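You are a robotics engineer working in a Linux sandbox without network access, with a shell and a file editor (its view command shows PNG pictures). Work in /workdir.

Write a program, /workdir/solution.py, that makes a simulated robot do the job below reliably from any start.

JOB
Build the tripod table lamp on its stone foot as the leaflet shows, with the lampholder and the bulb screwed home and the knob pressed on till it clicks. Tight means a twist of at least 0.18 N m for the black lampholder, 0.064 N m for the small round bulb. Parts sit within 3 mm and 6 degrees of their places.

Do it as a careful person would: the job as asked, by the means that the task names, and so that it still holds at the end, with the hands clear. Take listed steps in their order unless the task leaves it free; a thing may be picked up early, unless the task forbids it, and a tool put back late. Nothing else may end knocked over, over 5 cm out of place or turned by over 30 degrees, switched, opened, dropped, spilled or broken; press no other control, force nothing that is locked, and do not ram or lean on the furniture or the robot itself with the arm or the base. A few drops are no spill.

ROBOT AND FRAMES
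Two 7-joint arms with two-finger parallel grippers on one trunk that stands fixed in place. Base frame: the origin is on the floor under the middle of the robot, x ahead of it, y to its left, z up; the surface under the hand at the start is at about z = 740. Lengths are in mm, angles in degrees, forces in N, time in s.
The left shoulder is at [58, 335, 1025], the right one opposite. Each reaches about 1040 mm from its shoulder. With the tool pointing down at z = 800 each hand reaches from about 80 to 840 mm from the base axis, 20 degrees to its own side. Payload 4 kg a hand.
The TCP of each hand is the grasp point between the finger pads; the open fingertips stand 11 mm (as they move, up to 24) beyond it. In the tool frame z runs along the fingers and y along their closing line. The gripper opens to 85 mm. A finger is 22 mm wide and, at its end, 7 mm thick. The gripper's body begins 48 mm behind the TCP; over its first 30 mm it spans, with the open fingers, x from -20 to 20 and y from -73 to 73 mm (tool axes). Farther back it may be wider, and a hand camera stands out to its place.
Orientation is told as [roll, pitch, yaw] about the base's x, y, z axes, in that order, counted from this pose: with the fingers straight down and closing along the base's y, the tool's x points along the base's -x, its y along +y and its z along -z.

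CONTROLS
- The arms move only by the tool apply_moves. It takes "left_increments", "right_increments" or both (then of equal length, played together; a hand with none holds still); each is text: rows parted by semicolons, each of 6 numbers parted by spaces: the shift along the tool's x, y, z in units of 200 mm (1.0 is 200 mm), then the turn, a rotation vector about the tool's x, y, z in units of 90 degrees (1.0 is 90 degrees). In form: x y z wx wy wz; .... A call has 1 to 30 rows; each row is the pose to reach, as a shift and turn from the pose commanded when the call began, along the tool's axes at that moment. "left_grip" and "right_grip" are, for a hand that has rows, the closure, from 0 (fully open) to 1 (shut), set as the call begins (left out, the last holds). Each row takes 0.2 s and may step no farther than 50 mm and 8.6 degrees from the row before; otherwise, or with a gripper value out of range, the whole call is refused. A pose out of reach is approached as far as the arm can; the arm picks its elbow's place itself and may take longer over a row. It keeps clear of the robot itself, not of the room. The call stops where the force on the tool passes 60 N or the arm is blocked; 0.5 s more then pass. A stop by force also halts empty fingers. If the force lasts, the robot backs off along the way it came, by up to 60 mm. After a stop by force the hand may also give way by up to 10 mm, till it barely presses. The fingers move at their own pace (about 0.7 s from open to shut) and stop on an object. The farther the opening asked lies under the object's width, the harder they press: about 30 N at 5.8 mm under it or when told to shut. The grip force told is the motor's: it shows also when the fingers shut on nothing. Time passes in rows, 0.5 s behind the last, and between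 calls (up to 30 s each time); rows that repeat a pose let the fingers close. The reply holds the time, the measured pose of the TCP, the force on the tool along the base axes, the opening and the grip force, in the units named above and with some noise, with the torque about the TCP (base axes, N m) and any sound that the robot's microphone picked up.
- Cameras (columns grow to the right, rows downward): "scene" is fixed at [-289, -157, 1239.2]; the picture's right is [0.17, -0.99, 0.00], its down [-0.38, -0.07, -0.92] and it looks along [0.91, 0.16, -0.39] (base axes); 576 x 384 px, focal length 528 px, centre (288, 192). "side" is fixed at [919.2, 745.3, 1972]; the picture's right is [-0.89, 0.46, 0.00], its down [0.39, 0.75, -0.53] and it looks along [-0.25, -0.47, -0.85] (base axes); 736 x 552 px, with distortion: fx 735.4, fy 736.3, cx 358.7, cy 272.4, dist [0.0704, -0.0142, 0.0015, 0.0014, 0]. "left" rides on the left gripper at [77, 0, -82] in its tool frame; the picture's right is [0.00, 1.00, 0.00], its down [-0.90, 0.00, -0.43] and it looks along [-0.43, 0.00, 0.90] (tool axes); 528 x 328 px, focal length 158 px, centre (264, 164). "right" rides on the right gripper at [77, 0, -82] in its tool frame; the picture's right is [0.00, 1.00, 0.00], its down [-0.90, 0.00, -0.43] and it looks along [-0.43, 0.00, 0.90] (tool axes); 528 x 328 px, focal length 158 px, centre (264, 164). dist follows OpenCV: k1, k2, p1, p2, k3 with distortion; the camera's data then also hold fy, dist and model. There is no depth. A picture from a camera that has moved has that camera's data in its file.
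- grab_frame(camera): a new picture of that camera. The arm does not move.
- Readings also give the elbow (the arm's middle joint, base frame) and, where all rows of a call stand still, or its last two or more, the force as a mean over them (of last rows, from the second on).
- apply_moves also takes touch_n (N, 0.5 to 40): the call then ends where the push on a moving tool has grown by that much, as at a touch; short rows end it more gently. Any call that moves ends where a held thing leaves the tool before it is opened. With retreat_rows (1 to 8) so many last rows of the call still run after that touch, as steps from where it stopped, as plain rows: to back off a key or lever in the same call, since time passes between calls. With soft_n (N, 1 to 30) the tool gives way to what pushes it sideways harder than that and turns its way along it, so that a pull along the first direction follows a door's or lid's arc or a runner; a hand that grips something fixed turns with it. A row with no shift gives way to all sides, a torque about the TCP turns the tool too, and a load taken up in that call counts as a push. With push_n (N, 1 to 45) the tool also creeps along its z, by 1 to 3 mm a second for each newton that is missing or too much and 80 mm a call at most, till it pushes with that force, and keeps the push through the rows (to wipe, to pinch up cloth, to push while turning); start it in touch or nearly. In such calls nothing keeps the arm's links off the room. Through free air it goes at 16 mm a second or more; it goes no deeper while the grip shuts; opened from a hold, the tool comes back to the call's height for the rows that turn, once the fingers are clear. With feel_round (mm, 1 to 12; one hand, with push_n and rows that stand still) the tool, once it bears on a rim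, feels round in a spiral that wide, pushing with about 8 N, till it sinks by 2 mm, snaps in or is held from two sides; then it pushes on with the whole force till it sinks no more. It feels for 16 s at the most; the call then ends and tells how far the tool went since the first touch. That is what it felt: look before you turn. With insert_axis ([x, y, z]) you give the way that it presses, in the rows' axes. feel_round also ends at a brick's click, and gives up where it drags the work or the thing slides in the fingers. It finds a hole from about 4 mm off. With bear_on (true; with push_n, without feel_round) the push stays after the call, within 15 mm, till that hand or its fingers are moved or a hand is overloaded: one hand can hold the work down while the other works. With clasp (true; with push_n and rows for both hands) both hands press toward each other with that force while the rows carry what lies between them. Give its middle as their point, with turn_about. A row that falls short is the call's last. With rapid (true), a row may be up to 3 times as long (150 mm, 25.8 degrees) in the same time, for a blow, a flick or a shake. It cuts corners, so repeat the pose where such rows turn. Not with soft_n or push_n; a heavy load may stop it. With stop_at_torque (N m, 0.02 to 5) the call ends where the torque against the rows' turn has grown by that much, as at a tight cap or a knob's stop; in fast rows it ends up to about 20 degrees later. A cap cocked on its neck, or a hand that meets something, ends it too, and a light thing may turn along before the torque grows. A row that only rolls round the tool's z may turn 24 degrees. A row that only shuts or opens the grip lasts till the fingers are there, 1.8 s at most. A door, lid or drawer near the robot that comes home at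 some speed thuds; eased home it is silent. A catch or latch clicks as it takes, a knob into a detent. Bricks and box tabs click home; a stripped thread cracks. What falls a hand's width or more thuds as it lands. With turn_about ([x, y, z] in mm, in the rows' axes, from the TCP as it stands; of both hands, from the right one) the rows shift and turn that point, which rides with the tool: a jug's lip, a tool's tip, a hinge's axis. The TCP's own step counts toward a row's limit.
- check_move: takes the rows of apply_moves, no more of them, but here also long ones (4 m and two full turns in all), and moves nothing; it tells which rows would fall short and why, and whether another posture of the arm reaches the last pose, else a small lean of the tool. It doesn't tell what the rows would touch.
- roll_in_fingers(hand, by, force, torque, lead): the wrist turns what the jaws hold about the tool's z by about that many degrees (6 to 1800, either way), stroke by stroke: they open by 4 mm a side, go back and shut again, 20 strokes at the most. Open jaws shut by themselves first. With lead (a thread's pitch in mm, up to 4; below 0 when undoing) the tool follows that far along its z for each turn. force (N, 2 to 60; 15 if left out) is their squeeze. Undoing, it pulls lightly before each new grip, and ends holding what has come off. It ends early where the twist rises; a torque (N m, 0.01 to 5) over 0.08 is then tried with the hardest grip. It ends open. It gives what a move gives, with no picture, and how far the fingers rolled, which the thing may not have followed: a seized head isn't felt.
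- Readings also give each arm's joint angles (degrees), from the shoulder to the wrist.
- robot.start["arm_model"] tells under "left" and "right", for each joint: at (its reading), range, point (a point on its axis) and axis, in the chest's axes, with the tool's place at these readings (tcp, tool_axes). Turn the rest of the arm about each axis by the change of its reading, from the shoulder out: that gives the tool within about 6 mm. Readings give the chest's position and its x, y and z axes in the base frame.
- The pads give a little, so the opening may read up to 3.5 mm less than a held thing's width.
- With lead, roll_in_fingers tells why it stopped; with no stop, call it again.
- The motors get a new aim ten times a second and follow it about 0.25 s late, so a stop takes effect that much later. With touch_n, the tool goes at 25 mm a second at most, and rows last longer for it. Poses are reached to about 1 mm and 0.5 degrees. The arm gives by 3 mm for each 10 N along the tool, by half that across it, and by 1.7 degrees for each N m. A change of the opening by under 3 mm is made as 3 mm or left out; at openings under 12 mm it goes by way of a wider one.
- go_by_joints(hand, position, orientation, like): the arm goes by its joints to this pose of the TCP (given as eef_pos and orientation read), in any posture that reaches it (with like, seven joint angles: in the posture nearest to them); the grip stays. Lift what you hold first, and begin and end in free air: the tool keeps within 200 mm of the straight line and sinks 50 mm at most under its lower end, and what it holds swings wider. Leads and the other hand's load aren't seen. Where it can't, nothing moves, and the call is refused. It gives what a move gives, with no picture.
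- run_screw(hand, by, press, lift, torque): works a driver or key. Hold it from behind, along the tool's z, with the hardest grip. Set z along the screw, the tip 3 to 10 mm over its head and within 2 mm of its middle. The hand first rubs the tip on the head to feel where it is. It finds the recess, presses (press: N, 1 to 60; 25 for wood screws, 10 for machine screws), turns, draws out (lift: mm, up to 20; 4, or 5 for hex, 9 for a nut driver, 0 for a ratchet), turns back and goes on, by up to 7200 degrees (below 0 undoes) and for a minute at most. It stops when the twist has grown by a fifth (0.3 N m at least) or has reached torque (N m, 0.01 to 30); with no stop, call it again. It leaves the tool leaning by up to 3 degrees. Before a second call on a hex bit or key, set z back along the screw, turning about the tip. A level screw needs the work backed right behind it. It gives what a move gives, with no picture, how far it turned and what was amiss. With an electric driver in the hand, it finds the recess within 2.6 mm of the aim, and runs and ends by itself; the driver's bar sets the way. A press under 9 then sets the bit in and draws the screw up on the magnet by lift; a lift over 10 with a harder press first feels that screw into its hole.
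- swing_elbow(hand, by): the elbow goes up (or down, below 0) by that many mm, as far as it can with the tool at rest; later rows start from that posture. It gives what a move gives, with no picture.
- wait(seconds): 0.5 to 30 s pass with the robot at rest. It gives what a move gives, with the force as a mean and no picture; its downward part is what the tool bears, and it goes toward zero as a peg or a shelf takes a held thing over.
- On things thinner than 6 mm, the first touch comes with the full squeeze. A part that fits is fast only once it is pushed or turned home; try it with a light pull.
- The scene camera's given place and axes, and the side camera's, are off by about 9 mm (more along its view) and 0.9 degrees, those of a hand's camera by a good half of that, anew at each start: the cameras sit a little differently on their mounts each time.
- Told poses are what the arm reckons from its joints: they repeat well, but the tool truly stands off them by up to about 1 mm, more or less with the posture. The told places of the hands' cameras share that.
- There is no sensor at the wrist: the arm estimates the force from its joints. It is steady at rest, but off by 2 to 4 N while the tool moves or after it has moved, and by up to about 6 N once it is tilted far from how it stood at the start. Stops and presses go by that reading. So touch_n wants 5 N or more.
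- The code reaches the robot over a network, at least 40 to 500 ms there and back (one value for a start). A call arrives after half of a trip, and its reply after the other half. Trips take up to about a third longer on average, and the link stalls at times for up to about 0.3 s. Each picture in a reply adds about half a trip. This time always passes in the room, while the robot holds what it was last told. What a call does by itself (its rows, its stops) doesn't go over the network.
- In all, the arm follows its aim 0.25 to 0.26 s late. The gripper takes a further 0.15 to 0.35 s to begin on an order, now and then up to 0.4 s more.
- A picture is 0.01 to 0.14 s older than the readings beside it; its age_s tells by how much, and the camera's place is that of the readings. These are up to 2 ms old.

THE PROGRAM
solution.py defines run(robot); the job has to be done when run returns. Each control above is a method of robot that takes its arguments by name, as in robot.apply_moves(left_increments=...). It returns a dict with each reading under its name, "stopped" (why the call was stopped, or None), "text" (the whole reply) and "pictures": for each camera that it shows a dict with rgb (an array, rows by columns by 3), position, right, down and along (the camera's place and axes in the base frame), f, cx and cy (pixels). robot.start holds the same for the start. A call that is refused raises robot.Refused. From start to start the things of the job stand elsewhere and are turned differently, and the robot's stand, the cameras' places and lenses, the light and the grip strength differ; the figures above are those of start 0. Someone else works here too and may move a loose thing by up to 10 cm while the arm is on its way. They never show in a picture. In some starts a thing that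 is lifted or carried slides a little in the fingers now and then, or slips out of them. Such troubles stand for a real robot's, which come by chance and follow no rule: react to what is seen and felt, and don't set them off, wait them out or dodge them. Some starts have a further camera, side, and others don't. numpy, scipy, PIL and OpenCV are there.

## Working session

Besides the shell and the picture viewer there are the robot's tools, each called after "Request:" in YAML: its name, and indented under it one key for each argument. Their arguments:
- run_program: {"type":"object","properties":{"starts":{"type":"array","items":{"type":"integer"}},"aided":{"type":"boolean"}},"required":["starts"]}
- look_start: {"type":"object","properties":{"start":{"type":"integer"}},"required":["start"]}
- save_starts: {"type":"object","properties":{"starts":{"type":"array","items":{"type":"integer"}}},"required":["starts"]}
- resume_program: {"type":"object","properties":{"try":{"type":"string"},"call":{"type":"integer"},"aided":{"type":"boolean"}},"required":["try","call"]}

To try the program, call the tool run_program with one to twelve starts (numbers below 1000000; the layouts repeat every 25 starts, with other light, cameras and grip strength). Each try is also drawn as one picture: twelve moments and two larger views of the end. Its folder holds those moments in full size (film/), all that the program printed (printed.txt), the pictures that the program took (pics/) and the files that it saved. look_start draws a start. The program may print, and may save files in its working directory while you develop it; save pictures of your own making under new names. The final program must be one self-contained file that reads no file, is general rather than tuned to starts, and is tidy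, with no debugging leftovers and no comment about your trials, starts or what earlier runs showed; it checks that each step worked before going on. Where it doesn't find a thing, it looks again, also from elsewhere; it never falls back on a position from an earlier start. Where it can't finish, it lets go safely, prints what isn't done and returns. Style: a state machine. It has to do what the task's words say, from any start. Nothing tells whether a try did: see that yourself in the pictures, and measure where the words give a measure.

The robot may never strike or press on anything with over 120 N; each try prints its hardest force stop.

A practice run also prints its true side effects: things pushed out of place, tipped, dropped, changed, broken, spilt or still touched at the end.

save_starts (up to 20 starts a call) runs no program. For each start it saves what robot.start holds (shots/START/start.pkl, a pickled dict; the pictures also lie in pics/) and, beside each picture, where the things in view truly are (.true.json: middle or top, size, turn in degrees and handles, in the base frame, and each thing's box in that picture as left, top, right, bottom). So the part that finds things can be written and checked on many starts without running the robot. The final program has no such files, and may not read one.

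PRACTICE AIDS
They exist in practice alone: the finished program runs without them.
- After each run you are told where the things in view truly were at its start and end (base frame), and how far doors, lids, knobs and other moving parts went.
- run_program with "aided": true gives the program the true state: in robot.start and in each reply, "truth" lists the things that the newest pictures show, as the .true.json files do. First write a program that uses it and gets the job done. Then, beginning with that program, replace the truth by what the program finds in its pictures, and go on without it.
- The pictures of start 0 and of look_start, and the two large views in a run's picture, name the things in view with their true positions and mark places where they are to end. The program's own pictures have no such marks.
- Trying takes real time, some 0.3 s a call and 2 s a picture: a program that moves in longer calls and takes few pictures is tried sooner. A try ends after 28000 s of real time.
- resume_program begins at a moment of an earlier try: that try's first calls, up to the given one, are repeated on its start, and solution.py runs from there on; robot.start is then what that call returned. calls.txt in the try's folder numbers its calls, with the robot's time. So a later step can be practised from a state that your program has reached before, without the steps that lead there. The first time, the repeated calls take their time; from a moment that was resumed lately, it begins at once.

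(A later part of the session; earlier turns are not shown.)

Request:
run_program:
  starts: [117,1,23]

```text
start 117: the program ran to its end; ended at 17 s after 4 calls; force stops 0; side effects: none; picture: runs/021_start117/film.png
truly, at the start (base frame, mm): stone lamp foot middle [665.0, -24.0, 825.0], turned 165.0 degrees; oak lamp leg middle [739.0, 196.0, 804.0], turned -145.0 degrees; oak lamp leg middle [763.0, 162.0, 804.0], turned -145.0 degrees; oak lamp leg middle [788.0, 128.0, 804.0], turned -145.0 degrees; brass leg collar middle [689.0, 280.0, 748.0], turned 134.0 degrees; walnut bead middle [471.0, 110.0, 766.0], turned -139.0 degrees; brass neck sleeve middle [425.0, 71.0, 766.0], turned -139.0 degrees; brass lamp cup middle [964.0, 153.0, 746.0], turned 141.0 degrees; cream cover sleeve middle [512.0, 62.0, 774.0], turned -139.0 degrees; opal diffuser tube middle [573.0, 210.0, 786.0], turned -98.0 degrees; navy lampshade middle [565.0, -234.0, 787.0], turned 4.0 degrees; black lampholder middle [467.0, 22.0, 775.0], turned -139.0 degrees; small round bulb middle [421.0, -17.0, 779.0], turned -139.0 degrees; black dimmer knob middle [380.0, 32.0, 766.0], turned -139.0 degrees; lamp fittings board middle [446.0, 47.0, 753.0], turned -139.0 degrees
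truly, at the end (base frame, mm): stone lamp foot middle [665.0, -24.0, 825.0], turned 165.0 degrees; oak lamp leg middle [739.0, 196.0, 804.0], turned -145.0 degrees; oak lamp leg middle [763.0, 162.0, 804.0], turned -145.0 degrees; oak lamp leg middle [788.0, 128.0, 804.0], turned -145.0 degrees; brass leg collar middle [689.0, 280.0, 748.0], turned 134.0 degrees; walnut bead middle [471.0, 110.0, 766.0], turned -139.0 degrees; brass neck sleeve middle [425.0, 71.0, 766.0], turned -139.0 degrees; brass lamp cup middle [964.0, 153.0, 746.0], turned 141.0 degrees; cream cover sleeve middle [512.0, 62.0, 774.0], turned -139.0 degrees; opal diffuser tube middle [573.0, 210.0, 786.0], turned -98.0 degrees; navy lampshade middle [565.0, -234.0, 787.0], turned 4.0 degrees; black lampholder middle [467.0, 22.0, 775.0], turned -139.0 degrees; small round bulb middle [421.0, -17.0, 779.0], turned -139.0 degrees; black dimmer knob middle [380.0, 32.0, 766.0], turned -139.0 degrees

start 1: the program ran to its end; ended at 18 s after 4 calls; force stops 0; side effects: none; picture: runs/021_start1/film.png
truly, at the start (base frame, mm): stone lamp foot middle [727.0, -220.0, 825.0], turned -123.0 degrees; oak lamp leg middle [649.0, 18.0, 804.0], turned -142.0 degrees; oak lamp leg middle [675.0, -15.0, 804.0], turned -142.0 degrees; oak lamp leg middle [701.0, -48.0, 804.0], turned -142.0 degrees; brass leg collar middle [800.0, 80.0, 748.0], turned -91.0 degrees; walnut bead middle [407.0, -138.0, 766.0], turned -129.0 degrees; brass neck sleeve middle [369.0, -184.0, 766.0], turned -129.0 degrees; brass lamp cup middle [598.0, -82.0, 746.0], turned 47.0 degrees; cream cover sleeve middle [457.0, -178.0, 774.0], turned -129.0 degrees; opal diffuser tube middle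 [703.0, 136.0, 786.0], turned -127.0 degrees; navy lampshade middle [546.0, -372.0, 787.0], turned -120.0 degrees; black lampholder middle [419.0, -225.0, 775.0], turned -129.0 degrees; small round bulb middle [381.0, -271.0, 779.0], turned -129.0 degrees; black dimmer knob middle [331.0, -231.0, 766.0], turned -129.0 degrees; leg rack middle [673.0, -17.0, 751.0], turned -142.0 degrees; lamp fittings board middle [394.0, -204.0, 753.0], turned -129.0 degrees
truly, at the end (base frame, mm): stone lamp foot middle [727.0, -220.0, 825.0], turned -123.0 degrees; oak lamp leg middle [649.0, 18.0, 804.0], turned -142.0 degrees; oak lamp leg middle [675.0, -15.0, 804.0], turned -142.0 degrees; oak lamp leg middle [701.0, -48.0, 804.0], turned -142.0 degrees; brass leg collar middle [800.0, 80.0, 748.0], turned -91.0 degrees; walnut bead middle [407.0, -138.0, 766.0], turned -129.0 degrees; brass neck sleeve middle [369.0, -184.0, 766.0], turned -129.0 degrees; brass lamp cup middle [598.0, -82.0, 746.0], turned 47.0 degrees; cream cover sleeve middle [457.0, -178.0, 774.0], turned -129.0 degrees; opal diffuser tube middle [703.0, 136.0, 786.0], turned -127.0 degrees; navy lampshade middle [546.0, -372.0, 787.0], turned -120.0 degrees; black lampholder middle [419.0, -225.0, 775.0], turned -129.0 degrees; small round bulb middle [381.0, -271.0, 779.0], turned -129.0 degrees; black dimmer knob middle [331.0, -231.0, 766.0], turned -129.0 degrees

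start 23: the program ran to its end; ended at 19 s after 4 calls; force stops 0; side effects: none; picture: runs/021_start23/film.png
truly, at the start (base frame, mm): stone lamp foot middle [563.0, -126.0, 825.0], turned 140.0 degrees; oak lamp leg middle [588.0, 104.0, 804.0], turned -121.0 degrees; oak lamp leg middle [623.0, 82.0, 804.0], turned -121.0 degrees; oak lamp leg middle [659.0, 61.0, 804.0], turned -121.0 degrees; brass leg collar middle [459.0, -47.0, 748.0], turned -156.0 degrees; walnut bead middle [355.0, -131.0, 766.0], turned -136.0 degrees; brass neck sleeve middle [312.0, -172.0, 766.0], turned -136.0 degrees; brass lamp cup middle [793.0, 166.0, 746.0], turned 166.0 degrees; cream cover sleeve middle [400.0, -177.0, 774.0], turned -136.0 degrees; opal diffuser tube middle [783.0, -63.0, 786.0], turned 0.0 degrees; navy lampshade middle [474.0, -318.0, 787.0], turned 33.0 degrees; black lampholder middle [356.0, -218.0, 775.0], turned -136.0 degrees; small round bulb middle [313.0, -260.0, 779.0], turned -136.0 degrees; black dimmer knob middle [269.0, -214.0, 766.0], turned -136.0 degrees; leg rack middle [622.0, 80.0, 751.0], turned -121.0 degrees; lamp fittings board middle [334.0, -195.0, 753.0], turned -136.0 degrees
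truly, at the end (base frame, mm): stone lamp foot middle [563.0, -126.0, 825.0], turned 140.0 degrees; oak lamp leg middle [588.0, 104.0, 804.0], turned -121.0 degrees; oak lamp leg middle [623.0, 82.0, 804.0], turned -121.0 degrees; oak lamp leg middle [659.0, 61.0, 804.0], turned -121.0 degrees; brass leg collar middle [459.0, -47.0, 748.0], turned -156.0 degrees; walnut bead middle [355.0, -131.0, 766.0], turned -136.0 degrees; brass neck sleeve middle [312.0, -172.0, 766.0], turned -136.0 degrees; brass lamp cup middle [793.0, 166.0, 746.0], turned 166.0 degrees; cream cover sleeve middle [400.0, -177.0, 774.0], turned -136.0 degrees; opal diffuser tube middle [783.0, -63.0, 786.0], turned 0.0 degrees; navy lampshade middle [474.0, -318.0, 787.0], turned 33.0 degrees; black lampholder middle [356.0, -218.0, 775.0], turned -136.0 degrees; small round bulb middle [313.0, -260.0, 779.0], turned -136.0 degrees; black dimmer knob middle [269.0, -214.0, 766.0], turned -136.0 degrees
```

```bash
cd /workdir; cat runs/021_*/log.txt
```

```text
[0|0] [[-175.0, 175.0], [-126.0, 126.0], [-175.0, 175.0], [2.0, 145.0], [-175.0, 175.0], [-117.0, 117.0], [-175.0, 175.0]]
[0|0] left start [4.2, 33.1, -35.1, 71.2, 18.4, 81.2, 142.4] [ -24.18  513.7  1023.3  -155.82    0.1 ]
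[0|0] right start [115.0, -32.1, 81.0, 91.8, 31.8, 93.1, 146.4] [  -2.68  355.41 1096.5   182.68   -0.2 ]
[3|0] left [-14.6, 21.5, 54.6, 77.7, -17.2, 89.7, 17.4] 9.80 [0.5 0.  0.6] None
[6|0] right [-49.4, 16.0, 0.2, 77.5, -0.2, 86.2, -0.4] 18.10 [-0.6  0.1  0.2] None
[0|0] [[-175.0, 175.0], [-126.0, 126.0], [-175.0, 175.0], [2.0, 145.0], [-175.0, 175.0], [-117.0, 117.0], [-175.0, 175.0]]
[0|0] left start [130.8, -43.2, 78.6, 89.5, 42.6, 98.0, 131.1] [  -3.9   390.74 1075.1  -176.     -0.  ]
[0|0] right start [14.3, 19.9, -22.5, 76.8, 7.5, 84.7, 143.7] [  30.28  445.67 1083.4   149.72    0.  ]
[3|0] left [-12.1, 20.8, 55.8, 78.9, -16.9, 89.1, 16.3] 8.80 [-0.66  0.01 -0.1 ] None
[5|0] right [-49.9, 16.8, 1.0, 76.5, -0.4, 86.8, 1.0] 16.80 [ 0.17  0.31 -0.2 ] None
[0|0] [[-175.0, 175.0], [-126.0, 126.0], [-175.0, 175.0], [2.0, 145.0], [-175.0, 175.0], [-117.0, 117.0], [-175.0, 175.0]]
[0|0] left start [27.4, 27.0, -12.3, 80.2, 5.8, 73.4, 139.8] [ -35.97  487.72 1001.9  -143.93    0.  ]
[0|0] right start [124.4, -33.6, 85.1, 88.6, 33.5, 93.9, 142.3] [   1.8   377.99 1093.9   178.2     0.  ]
[3|0] left [-14.9, 21.3, 53.8, 77.7, -17.1, 89.5, 17.0] 10.30 [0.  0.2 0.3] None
[6|0] right [-48.3, 16.1, 1.9, 77.6, -0.7, 86.4, 0.1] 19.10 [-0.2 -0.5 -0.4] None
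```

```bash
cd /workdir; ls; wc -l src/*.py; cat build.py; cat src/a_base.py src/d_arm.py
```

```text
build.py
col.py
dev.py
dry.py
dry2.py
e1.py
e2.py
e3.py
e4.py
ed.py
f1.py
f2.py
f3.py
fit0.py
g1.py
g2.py
g3.py
g4.py
g5.py
g6.py
g7.py
g8.py
h1.py
h2.py
h3.py
h4.py
h5.py
h6.py
hooks.py
lg.sh
lib0.py
mock.py
mont.py
pics
runs
shots
show.py
solution.py
src
start0
tmp
tr.sh
truth.py
x1.py
x2.py
x3.py
x4.py
x5.py
x6.py
  117 src/a_base.py
  337 src/b_shapes.py
  319 src/c_vision.py
  160 src/d_arm.py
  140 src/e_scene.py
  298 src/f_hands.py
  197 src/g_bench.py
  157 src/h_fitting.py
  136 src/i_job.py
 1861 total
import glob,sys,re,base64,pickle
final='final' in sys.argv
extra=[a for a in sys.argv[1:] if a.endswith('.py')]
src=''.join(open(f).read() for f in sorted(glob.glob('/workdir/src/*.py')))
if final:
    src=''.join(l for l in src.splitlines(True) if not l.rstrip().endswith('#dbg'))
else:
    src+='\n'+open('/workdir/hooks.py').read()
    ck=[a for a in sys.argv[1:] if a.endswith('.pkl')]
    src+='\nCK=%s\n'%('pickle.loads(%r)'%open(ck[0],'rb').read() if ck else None)
    if ck: print('resume at call',pickle.load(open(ck[0],'rb'))['n'])
    for e in extra: src+='\n'+open(e).read()
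compile(src,'s','exec')
open('/workdir/solution.py','w').write(src)
print(len(src.splitlines()),'lines')
"""Builds the tripod table lamp with two arms and their hand cameras.

Lengths are in mm, angles in degrees, forces in N; places are in the base frame.
A tool pose is (position, azimuth, tilt) with a level closing line: the azimuth is
that of the camera's side of the hand, and a tilt above 0 leans the fingers that way.
"""
import copy
import itertools
import re

import cv2
import numpy as np
from scipy.spatial import ConvexHull
from scipy.spatial.transform import Rotation

UP = np.array([0.0, 0.0, 1.0])
EYE = np.eye(3)
TABLE_Z = 740.0


class Trouble(Exception):
    """A step could not be done as planned."""


class Dropped(Trouble):
    """What was held has left the fingers."""


def wrap(angle):
    return (angle + 180.0) % 360.0 - 180.0


def heading(angle):
    a = np.radians(angle)
    return np.array([np.cos(a), np.sin(a), 0.0])


def bearing(vector):
    return float(np.degrees(np.arctan2(vector[1], vector[0])))


def norm(vector):
    return float(np.linalg.norm(vector))


def unit(vector):
    return vector / (np.linalg.norm(vector, axis=-1, keepdims=True) + 1e-12)


def turn(rotvec):
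    return cv2.Rodrigues(np.radians(np.asarray(rotvec, float)))[0]


def turn_of(matrix):
    return Rotation.from_matrix(matrix).as_rotvec(degrees=True)


def tool_axes(azimuth, tilt):
    c, s = np.cos(np.radians(tilt)), np.sin(np.radians(tilt))
    x, z = heading(azimuth) * c + UP * s, heading(azimuth) * s - UP * c
    return np.column_stack([x, np.cross(z, x), z])


class Frame:
    """A rigid placement: origin p and axes R."""

    def __init__(self, p=(0, 0, 0), R=EYE):
        self.p, self.R = np.array(p, float), np.array(R, float)

    def out(self, points):
        return np.asarray(points, float) @ self.R.T + self.p

    def into(self, points):
        return (np.asarray(points, float) - self.p) @ self.R

    def __mul__(self, other):
        return Frame(self.out(other.p), self.R @ other.R)

    def inverse(self):
        return Frame(-self.p @ self.R, self.R.T)

    def shifted(self, shift):
        return Frame(self.p + shift, self.R)

    @property
    def yaw(self):
        return bearing(self.R[:, 0])

    @property
    def lean(self):
        return float(np.degrees(np.arccos(np.clip(self.R[2, 2], -1, 1))))


def standing(x, y, z, yaw=0.0):
    return Frame((x, y, z), turn((0, 0, yaw)))


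def spun(frame, angle):
    return frame * standing(0, 0, 0, angle)


class Pose(Frame):
    """A tool pose with a level closing line."""

    def __init__(self, p, azimuth, tilt):
        super().__init__(p, tool_axes(azimuth, tilt))
        self.azimuth, self.tilt = float(azimuth), float(tilt)

    def shifted(self, shift):
        return Pose(self.p + shift, self.azimuth, self.tilt)

    def at_height(self, z):
        return Pose((self.p[0], self.p[1], z), self.azimuth, self.tilt)

    def toward(self, other, share):
        return Pose(self.p + (other.p - self.p) * share, self.azimuth + (other.azimuth - self.azimuth) * share,
                    self.tilt + (other.tilt - self.tilt) * share)


# ---------------------------------------------------------------- arms

WRIST_BACK = 310.0
UPPER_ARM, FOREARM = 420.8, 314.4
WRIST_REACH = (255.0, 730.0)
FULL_OPENING = 85.0


def rows_text(rows):
    return ";".join(" ".join("%.5f" % v for v in row) for row in rows)


class Arm:
    """One arm: keeps its commanded pose and turns tool poses into rows."""

    def __init__(self, robot, side):
        self.robot, self.side, self.reply = robot, side, robot.start
        model = robot.start["arm_model"][side]
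        chest = Frame(robot.start["chest position"], np.array(robot.start["chest axes"]).T)
        self.shoulder = chest.out(model["point"][1])
        self.outward = np.sign(self.shoulder[1])
        self.roll_sign = -np.sign(np.dot(model["axis"][6], model["tool_axes"][2]))
        self.aim = self.measured()
        self.clicked = False

    def read(self, key):
        return self.reply[self.side + "_" + key]

    @property
    def tool(self):
        R = Rotation.from_euler("xyz", self.read("orientation"), degrees=True).as_matrix()
        return Frame(self.read("eef_pos"), R @ np.diag([-1.0, 1.0, -1.0]))

    @property
    def opening(self):
        return float(self.read("opening"))

    @property
    def force(self):
        return np.array(self.read("wrist_force"), float)

    def measured(self):
        tool = self.tool
        rough = self.bearing_to(tool) + self.roll_sign * self.read("joint angles")[6]
        azimuth = rough + wrap(bearing(tool.R[:, 1]) + 90 - rough)
        return Pose(tool.p, azimuth, np.degrees(np.arctan2(tool.R[2, 0], -tool.R[2, 2])))

    def wrist(self, pose):
        return pose.p - pose.R[:, 2] * WRIST_BACK - self.shoulder

    def bearing_to(self, pose):
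        return bearing(self.wrist(pose))

    def twist(self, pose):
        """How far the hand is rolled from the middle of its range at this pose."""
        return wrap(pose.azimuth - self.bearing_to(pose))

    def unwound(self, pose):
        """The same pose, its azimuth counted the way round that the wrist can roll."""
        return Pose(pose.p, self.bearing_to(pose) + self.twist(pose), pose.tilt)

    def ease(self, pose):
        """How far inside its reach and its joints' ranges the arm is at this pose, in about mm."""
        wrist = self.wrist(pose)
        span = norm(wrist)
        corner = np.arccos(np.clip((span ** 2 + FOREARM ** 2 - UPPER_ARM ** 2) / (2 * span * FOREARM), -1, 1))
        slope = np.arcsin(wrist[2] / span) - corner
        forearm = heading(bearing(wrist)) * np.cos(slope) + UP * np.sin(slope)
        x, y, z = pose.R.T
        hinge = np.cross(z, forearm)
        bend = np.degrees(np.arccos(np.clip(forearm @ z, -1, 1)))
        bend_down = np.degrees(np.arctan2(hinge @ heading(bearing(wrist) - 90), forearm @ z))
        roll = np.degrees(np.arctan2(hinge @ x, hinge @ y))
        return min(WRIST_REACH[1] - span, span - WRIST_REACH[0], 3 * (114 - bend), 3 * (bend_down - 5),
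                   2 * (158 - max(abs(roll), abs(self.twist(pose)))), norm(wrist[:2]) - 130, 3 * (115 - abs(bearing(wrist))),
                   wrist[1] * self.outward + 620)

    def polar(self, pose):
        """A pose told by its wrist's bearing and distance, the TCP's height, the twist and the tilt."""
        return np.array([self.bearing_to(pose), norm(self.wrist(pose)[:2]), pose.p[2], pose.azimuth - self.bearing_to(pose), pose.tilt])

    def from_polar(self, polar, least=0.0):
        """The pose told that way; rolled back, and drawn in or out, as far as it takes to be in reach."""
        way, distance, z, twist, tilt = polar
        azimuth = way + np.clip(twist, -150, 150)
        back = tool_axes(azimuth, tilt)[:, 2] * WRIST_BACK
        rise = z - back[2] - self.shoulder[2]
        limits = np.sqrt(np.maximum((np.array(WRIST_REACH) + (least + 1, -least - 1)) ** 2 - rise ** 2, 0))
        for change in (*sorted(range(-240, 240, 8), key=abs), 0):
            pose = Pose(self.shoulder + heading(way) * (np.clip(distance, *limits) + change) + back, azimuth, tilt).at_height(z)
            if self.ease(pose) >= least:
                break
        return pose

    def within_reach(self, pose, least=0.0):
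        return pose if self.ease(pose) >= least else self.from_polar(self.polar(pose), least)

    def poses_along(self, waypoints, step, turn_step):
        poses, last = [], self.aim
        for pose in waypoints:
            swing = np.hypot(pose.azimuth - last.azimuth, pose.tilt - last.tilt)
            count = int(max(1, np.ceil(norm(pose.p - last.p) / step), np.ceil(swing / turn_step)))
            poses += [last.toward(pose, (i + 1) / count) for i in range(count)]
            last = pose
        return poses

    def rows_to(self, poses):
        rows, last = [], np.zeros(3)
        for pose in poses:
            short = turn_of(self.aim.R.T @ pose.R)
            last = min((short, short - 360 * unit(short)), key=lambda way: norm(way - last))
            rows.append(np.r_[self.aim.into(pose.p) / 200, last / 90])
        return rows_text(rows)

    def play(self, poses, opening=None, **options):
        """One call of apply_moves; returns why it stopped, or None."""
        options[self.side + "_increments"] = self.rows_to(poses)
        if opening is not None:
            options[self.side + "_grip"] = float(np.clip(1 - opening / FULL_OPENING, 0, 1))
        self.reply = self.robot.apply_moves(**options)
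        stopped = self.reply["stopped"]
        if not stopped:
            self.aim = poses[-1]
        elif "row's line" in stopped:
            line = poses[-1].p - self.aim.p
            self.aim = self.aim.toward(poses[-1], (self.tool.p - self.aim.p) @ line / max(line @ line, 1e-6))
        else:
            self.aim = self.measured()
        self.clicked |= any(sound in self.reply["text"] for sound in ("snap", "click"))
        return stopped

    def follow(self, waypoints, step=45.0, turn_step=8.2, opening=None, **options):
        """Goes through the waypoints; returns why it stopped, or None."""
        poses = self.poses_along(waypoints, step, turn_step)
        for i in range(0, len(poses), 30):
            stopped = self.play(poses[i:i + 30], opening, **options)
            if stopped:
                return stopped
            if norm(self.aim.p - self.tool.p) > 8:
                return "fell short"
        return None

    def set_opening(self, opening):
        self.play([self.aim], opening)

    def rest(self, seconds=0.5):
        self.reply = self.robot.wait(seconds=seconds)

    def reset_aim(self):
        """In free air: makes the pose that is measured the one that is commanded."""
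        pose = self.measured()
        angles = Rotation.from_matrix(pose.R @ np.diag([-1.0, 1.0, -1.0])).as_euler("xyz", degrees=True)
        try:
            self.reply = self.robot.go_by_joints(hand=self.side, position=pose.p.tolist(), orientation=angles.tolist(),
                                                 like=list(self.read("joint angles")))
        except self.robot.Refused:
            log("reset refused")  #dbg
        self.aim = pose
```

```bash
cd /workdir; cat src/f_hands.py
```

```text
# ---------------------------------------------------------------- parts and grips

TILTS = {25: 0, 15: 2, 35: 3, 0: 6, 45: 8, 55: 14, -15: 16}
ROUND = np.arange(0, 360, 15)
HOLDER_SEAT = 160.4
HOLDER_TOP = HOLDER_SEAT + 34


class Part:
    """How a part is held and where it goes.

    It is `width` wide in the fingers, whose lowest corner is `low` above its underside and which bear
    `bearing_at` above that. The levels are those of its underside above the table: it passes over the
    lamp at `top`, meets its mate at `mouth`, comes to `rest`, and after screwing or pressing is at `seat`.
    """

    def __init__(self, width, low, bearing_at, top, mouth, rest, seat=None, spins=ROUND, tilts=TILTS, slack=16.0):
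        self.width, self.low, self.bearing_at = width, low, bearing_at
        self.top, self.mouth, self.rest, self.seat = top, mouth, rest, seat or rest
        self.spins, self.tilts, self.wide = spins, tilts, min(FULL_OPENING, width + slack)

    def grips(self):
        """The ways to hold it, as (cost, the tool in the part's frame)."""
        for tilt, cost in self.tilts.items():
            side, t = (1 if tilt >= 0 else -1), np.radians(abs(tilt))
            ahead = (PAD_HALF - 0.1 * abs(tilt) - self.bearing_at * np.sin(t)) / np.cos(t)
            R = tool_axes(0, tilt)
            grip = Frame(np.array([-side * ahead, 0, self.low]) - R @ (-side * PAD_HALF, 0, finger_tip(self.width)), R)
            for half_turn in (0, 180)[:1 if self.spins is ROUND else 2]:
                yield cost, standing(0, 0, 0, half_turn) * grip

    def paths(self, scene):
        """The ways onto the foot, as frames of the part on the foot: from its seat up to where it comes in."""
        return [[standing(0, 0, z) for z in (self.seat, self.top + 14)]]


class Knob(Part):
    def paths(self, scene):
        return [[standing(SHAFT_OUT, 0, z) for z in (self.seat, self.top + 25)]]


class Leg(Part):
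    def grips(self):
        for lean, cost in ((15, 0), (7, 1), (25, 1), (0, 3), (35, 5), (-10, 8), (-20, 12)):
            for x, z, extra in ((-26, 84, 0), (-31, 93, 2), (-35, 103, 5)):
                for azimuth, tilt, blind in ((0, -lean, 0), (180, lean, 3)):
                    R = tool_axes(azimuth, tilt)
                    yield cost + extra + blind, Frame(np.array([x, 0, z]) - R[:, 2] * (finger_tip(self.width) - 11), R)

    def paths(self, scene):
        taken = [slot.yaw for name, slot in scene.slots("foot").items() if name in RACK_SLOTS]
        return [[standing(0, 0, 0, angle) * standing(SOCKET_OUT + x, 0, z) for x, z in ((0, self.seat), (0, self.top + 10), (16, self.top + 22))]
                for angle in SOCKET_ANGLES if all(abs(wrap(angle - other)) > 30 for other in taken)]


LEG = Leg(10, 0, 0, FOOT_TOP, FOOT_TOP, FOOT_TOP - SOCKET_DEPTH, spins=(0,), slack=10)
FOOT = Part(8, 135, 12, 0, 0, 0, slack=22)
PARTS = {
    "knob": Knob(22, 4, 7, SHAFT_TOP, SHAFT_TOP, 24.5, 23, tilts={15: 0, 25: 2, 35: 6}),
    "leg 1": LEG,
    "leg 2": LEG,
    "leg 3": LEG,
    "collar": Part(41, 2.5, 8, ROD_TOP, ROD_TOP - 12, 109.6),
    "bead": Part(26, 2.5, 6, ROD_TOP, ROD_TOP, 125.6),
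    "sleeve": Part(15, 3, 8, ROD_TOP, ROD_TOP, 141.5),
    "cup": Part(62, 2, 6, ROD_TOP, ROD_TOP, 157.5),
    "holder": Part(26, 17, 9, ROD_TOP, ROD_TOP, 166.2, HOLDER_SEAT, tilts={0: 0}),
    "cover": Part(33, 15, 10, HOLDER_TOP, HOLDER_TOP, HOLDER_SEAT),
    "bulb": Part(39, 36, 11, HOLDER_TOP, HOLDER_TOP, 186.3, 177, tilts={0: 0}),
    "tube": Part(56, 66, 14, 244, ROD_TOP, HOLDER_SEAT, slack=22),
    "shade": Part(62, 83, 10, 253, 173, 162, spins=(0, 120, 240), slack=18),
}
THREADS = {"holder": (1.25, 0.34), "bulb": (2.8, 0.125)}  # lead in mm, tightening torque in N m


def levelled(frame, pivot=(0, 0, 0)):
    """The nearest pose with a level closing line that leaves this point of the tool where it is."""
    pose = Pose(frame.p, bearing(frame.R[:, 1]) + 90, np.degrees(np.arctan2(frame.R[2, 0], -frame.R[2, 2])))
    return pose.shifted(frame.out(pivot) - pose.out(pivot))


def merit(arm, frames, opening, cloud, beat=-1e3):
    """How good a row of tool poses is for this arm, or None if it won't do or can't beat a given merit."""
    poses = [levelled(frame) for frame in frames]
    ease = min(arm.ease(pose) for pose in poses)
    worth = -14 * np.exp(-max(ease, 0) / 18) - abs(arm.twist(poses[0])) / 60
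    if ease < 0 or worth < beat:
        return None
    room = clearance(poses[0], opening, cloud)
    for a, b in zip(poses, poses[1:]):
        steps = int(norm(b.p - a.p) / 14) + 1
        for i in range(steps):
            if room < 0.5:
                return None
            room = min(room, clearance(a.shifted((b.p - a.p) * (i + 1) / steps), opening, cloud))
    return None if room < 0.5 else worth - 20 * np.exp(-room / 3)


def best_path(arm, paths, grip, opening, cloud):
    """Of these paths of a part, the best for the arm that holds it with this grip: (merit, path), or None."""
    best = None
    for path in sorted(paths, key=lambda path: abs(arm.twist(levelled(path[0] * grip)))):
        worth = merit(arm, [frame * grip for frame in path], opening, cloud, best[0] if best else -1e3)
        if worth is not None and (not best or worth > best[0]):
            best = (worth, path)
    return best


class Plan:
    """Who takes a part and how: the grip, the part's turn where it is taken, and its path on the foot."""

    def __init__(self, worth, hand, grip, spin, path):
        self.worth, self.hand, self.grip, self.spin, self.path = worth, hand, grip, spin, path


def plan_put(scene, name, hand, grip):
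    part, foot = PARTS[name], scene["foot"].frame
    paths = [[foot * spun(frame, spin) for frame in path] for path in part.paths(scene) for spin in part.spins]
    best = best_path(hand, paths, grip, part.wide, scene.cloud([name]))
    return best and (best[0], [foot.inverse() * frame for frame in best[1]])


def plan_part(scene, name, hands):
    """The best way to take a part and put it on the foot, or None."""
    thing, part, cloud = scene[name], PARTS[name], scene.cloud([name])
    lifts = [[spun(thing.frame, spin).shifted(UP * z) for z in (0, 35)] for spin in part.spins]
    best = None
    for (cost, grip), hand in itertools.product(sorted(part.grips(), key=lambda way: way[0]), hands):
        cost += 0 if hand.mount.fitted else 3
        take = (not best or -cost - 1 > best.worth) and best_path(hand, lifts, grip, part.wide, cloud)
        put = take and (not best or take[0] - cost - 0.5 > best.worth) and plan_put(scene, name, hand, grip)
        if put and (not best or take[0] + put[0] - cost > best.worth):
            best = Plan(take[0] + put[0] - cost, hand, grip, take[1][0].yaw - thing.frame.yaw, put[1])
    return best


def plan_shift(scene, site, hands):
    """The best way to carry the bare foot by its rod to a site, or None."""
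    foot, cloud = scene["foot"].frame, scene.cloud(["foot"])
    low = cloud[cloud[:, 2] < TABLE_Z + 130, :2]
    least = min(FOOT_ROOM, np.linalg.norm(low - foot.p[:2], axis=1).min() - 1)
    if min(np.linalg.norm(low - place[:2], axis=1).min() for place in between(foot.p, site.p, 6, 0)) < least:
        return None
    paths = [[spun(frame, spin) for frame in (foot, foot.shifted(UP * 30), site.shifted(UP * 30), site)] for spin in ROUND]
    ways = [(best_path(hand, paths, grip, FOOT.wide, cloud), cost, hand, grip) for cost, grip in FOOT.grips() for hand in hands]
    plans = [Plan(way[0] - cost, hand, grip, way[1][0].yaw - foot.yaw, way[1]) for way, cost, hand, grip in ways if way]
    return max(plans, key=lambda plan: plan.worth, default=None)


def rehearse(scene, site, hands, beat):
    """The merit of the hardest step with the foot at this site, or None if it does not beat the one given."""
    scene, worst = scene.copy(), 0.0
    scene.place("foot", site)
    for index, name in enumerate(["bulb"] + list(PARTS)):
        plan = plan_part(scene, name, hands)
        if not plan or plan.worth <= beat:
            return None
        worst = min(worst, plan.worth)
        if index:
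            scene.seat(name, "foot", plan.path[0])
    return worst


FOOT_ROOM = 82.0
GOOD_ENOUGH = -17.0


def choose_site(scene, hands):
    """Where to build: where the foot stands if all can be reached there, else as near to that as will do."""
    foot = scene["foot"].frame
    middle = bearing(np.mean([hand.shoulder for hand in hands], axis=0) - foot.p)
    shifts = [(0, 0)] + list(itertools.product((15, 30, 45, 60, 75, 90, 105), middle + np.array([0, 25, -25, 50, -50, 80, -80])))
    sites = [(shift / 9 + abs(spin) / 10 + 3 * bool(shift or spin), spun(foot, spin).shifted(heading(way) * shift))
             for shift, way in shifts for spin in (0, 25, -25, 55)]
    best = (-60.0, None)
    for cost, site in sorted(sites, key=lambda entry: entry[0]):
        if best[0] + cost > GOOD_ENOUGH:
            break
        worst = rehearse(scene, site, hands, best[0] + cost + 0.5)
        if worst is not None and (not cost or plan_shift(scene, site, hands)):
            best = (worst - cost, site)
            log("site", cost, site.p - foot.p, site.yaw - foot.yaw, worst)  #dbg
    return best[1]


def thinned(start, poses, step, turn_step):
    """Leaves out the poses that rows of this length can skip."""
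    kept, last = [], start
    for pose, following in zip(poses, poses[1:]):
        if norm(following.p - last.p) > step or np.hypot(following.azimuth - last.azimuth, following.tilt - last.tilt) > turn_step:
            kept.append(pose)
            last = pose
    return kept + poses[-1:]


class Hand(Arm):
    """An arm with its camera and what it holds. The hold is the load's frame in the tool's."""

    def __init__(self, robot, side):
        super().__init__(robot, side)
        self.mount = Mount()
        self.load = self.hold = self.first_hold = self.first_seen = None
        self.held_at = 0.0

    @property
    def skin(self):
        points = hand_skin(self.opening)
        return np.vstack([points, self.hold.out(self.load.shape.cloud)]) if self.load else points

    @property
    def carried(self):
        """Where the load is, by the arm's readings."""
        return self.tool * self.hold

    @property
    def level(self):
        return self.carried.p[2] - TABLE_Z

    def look(self):
        self.rest()
        picture = self.robot.grab_frame(camera=self.side)["pictures"][self.side]
        keep(self, picture)  #dbg
        return View(picture, self.mount, self.tool, self.opening, self.load and self.load.at(self.carried))

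    def pose_for(self, frame):
        """The tool pose that puts the load at this frame."""
        return self.near(levelled(frame * self.hold.inverse(), self.hold.p))

    def near(self, pose):
        return Pose(pose.p, self.aim.azimuth + wrap(pose.azimuth - self.aim.azimuth), pose.tilt)

    def parked(self):
        return self.from_polar((50 * self.outward, 340, 1100, 0, 0))

    def aloft(self, pose):
        """The pose raised till the hand and its load are above all the loose things."""
        return pose.shifted(UP * max(0.0, TRAVEL_FLOOR - pose.out(self.skin)[:, 2].min()))

    def follow(self, waypoints, **options):
        stopped = super().follow(waypoints, **options)
        self.mind_load()
        return stopped

    def mind_load(self):
        if self.load and self.opening < self.held_at - 4:
            raise Dropped("the %s has slipped out of the fingers" % self.load.name)

    def move(self, *waypoints, **options):
        self.sweep([self.near(pose) for pose in waypoints], **options)

    def sweep(self, waypoints, **options):
        stopped = self.follow(waypoints, **options)
        if stopped:
            raise Trouble("the %s hand was stopped: %s" % (self.side, stopped))

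    def lower(self, pose, force=7.0, step=1.5):
        """Goes toward a pose till it touches something; tells whether it did."""
        return bool(self.follow([self.near(pose)], step=step, touch_n=force))

    def rise(self, by, step=10.0):
        """Goes straight up, as far as the arm reaches."""
        top = next((up for up in np.arange(by, 0, -3.0) if self.ease(self.aim.shifted(UP * up)) > -3), 0.0)
        self.move(self.aim.shifted(UP * top), step=step)

    def grasp(self, thing, width):
        """Shuts the fingers on a thing, and notes how the camera sees it there."""
        self.set_opening(0)
        self.rest()
        if not width - 3.5 < self.opening < width + 2:
            raise Trouble("the fingers are %.1f mm apart on the %s" % (self.opening, thing.name))
        hold = self.tool.inverse() * thing.frame
        self.load, self.held_at = thing, self.opening
        self.hold = self.first_hold = Frame(hold.p * (1, 0, 1), hold.R)
        self.first_seen = self.hold_in(self.look(), self.hold)
        log("grasp", thing.name, "op", self.opening, "y", hold.p[1], "seen", self.first_seen[0].p - self.hold.p, turn_of(self.first_seen[0].R @ self.hold.R.T), self.first_seen[1])  #dbg

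    def release(self, opening):
        self.load = None
        self.set_opening(opening)

    def hold_in(self, view, guess):
        """The hold near a guess that a picture shows, and how well it shows it."""
        load = self.load.at(view.tool * guess)
        fit([view], {load: (2, 0.3, 2, 0.2, 3, 0)}, (4, 3, 2, 1.5), axes=view.tool.R, pivot=guess.into(np.zeros(3)))
        return view.tool.inverse() * load.frame, support([view], load)[0]

    def track_load(self, view):
        """Takes account of any slide of the load in the fingers."""
        self.mind_load()
        first, first_share = self.first_seen
        seen, share = self.hold_in(view, self.hold * self.first_hold.inverse() * first)
        hold = seen * first.inverse() * self.first_hold
        log("track", self.load.name, hold.p - self.first_hold.p, turn_of(hold.R @ self.first_hold.R.T), "share %.2f/%.2f op %.1f" % (share, first_share, self.opening - self.held_at))  #dbg
        if norm(hold.p - self.hold.p) > 1.5 or norm(turn_of(hold.R @ self.hold.R.T)) > 2.5:
            log("SLID")  #dbg
            self.hold = hold
```

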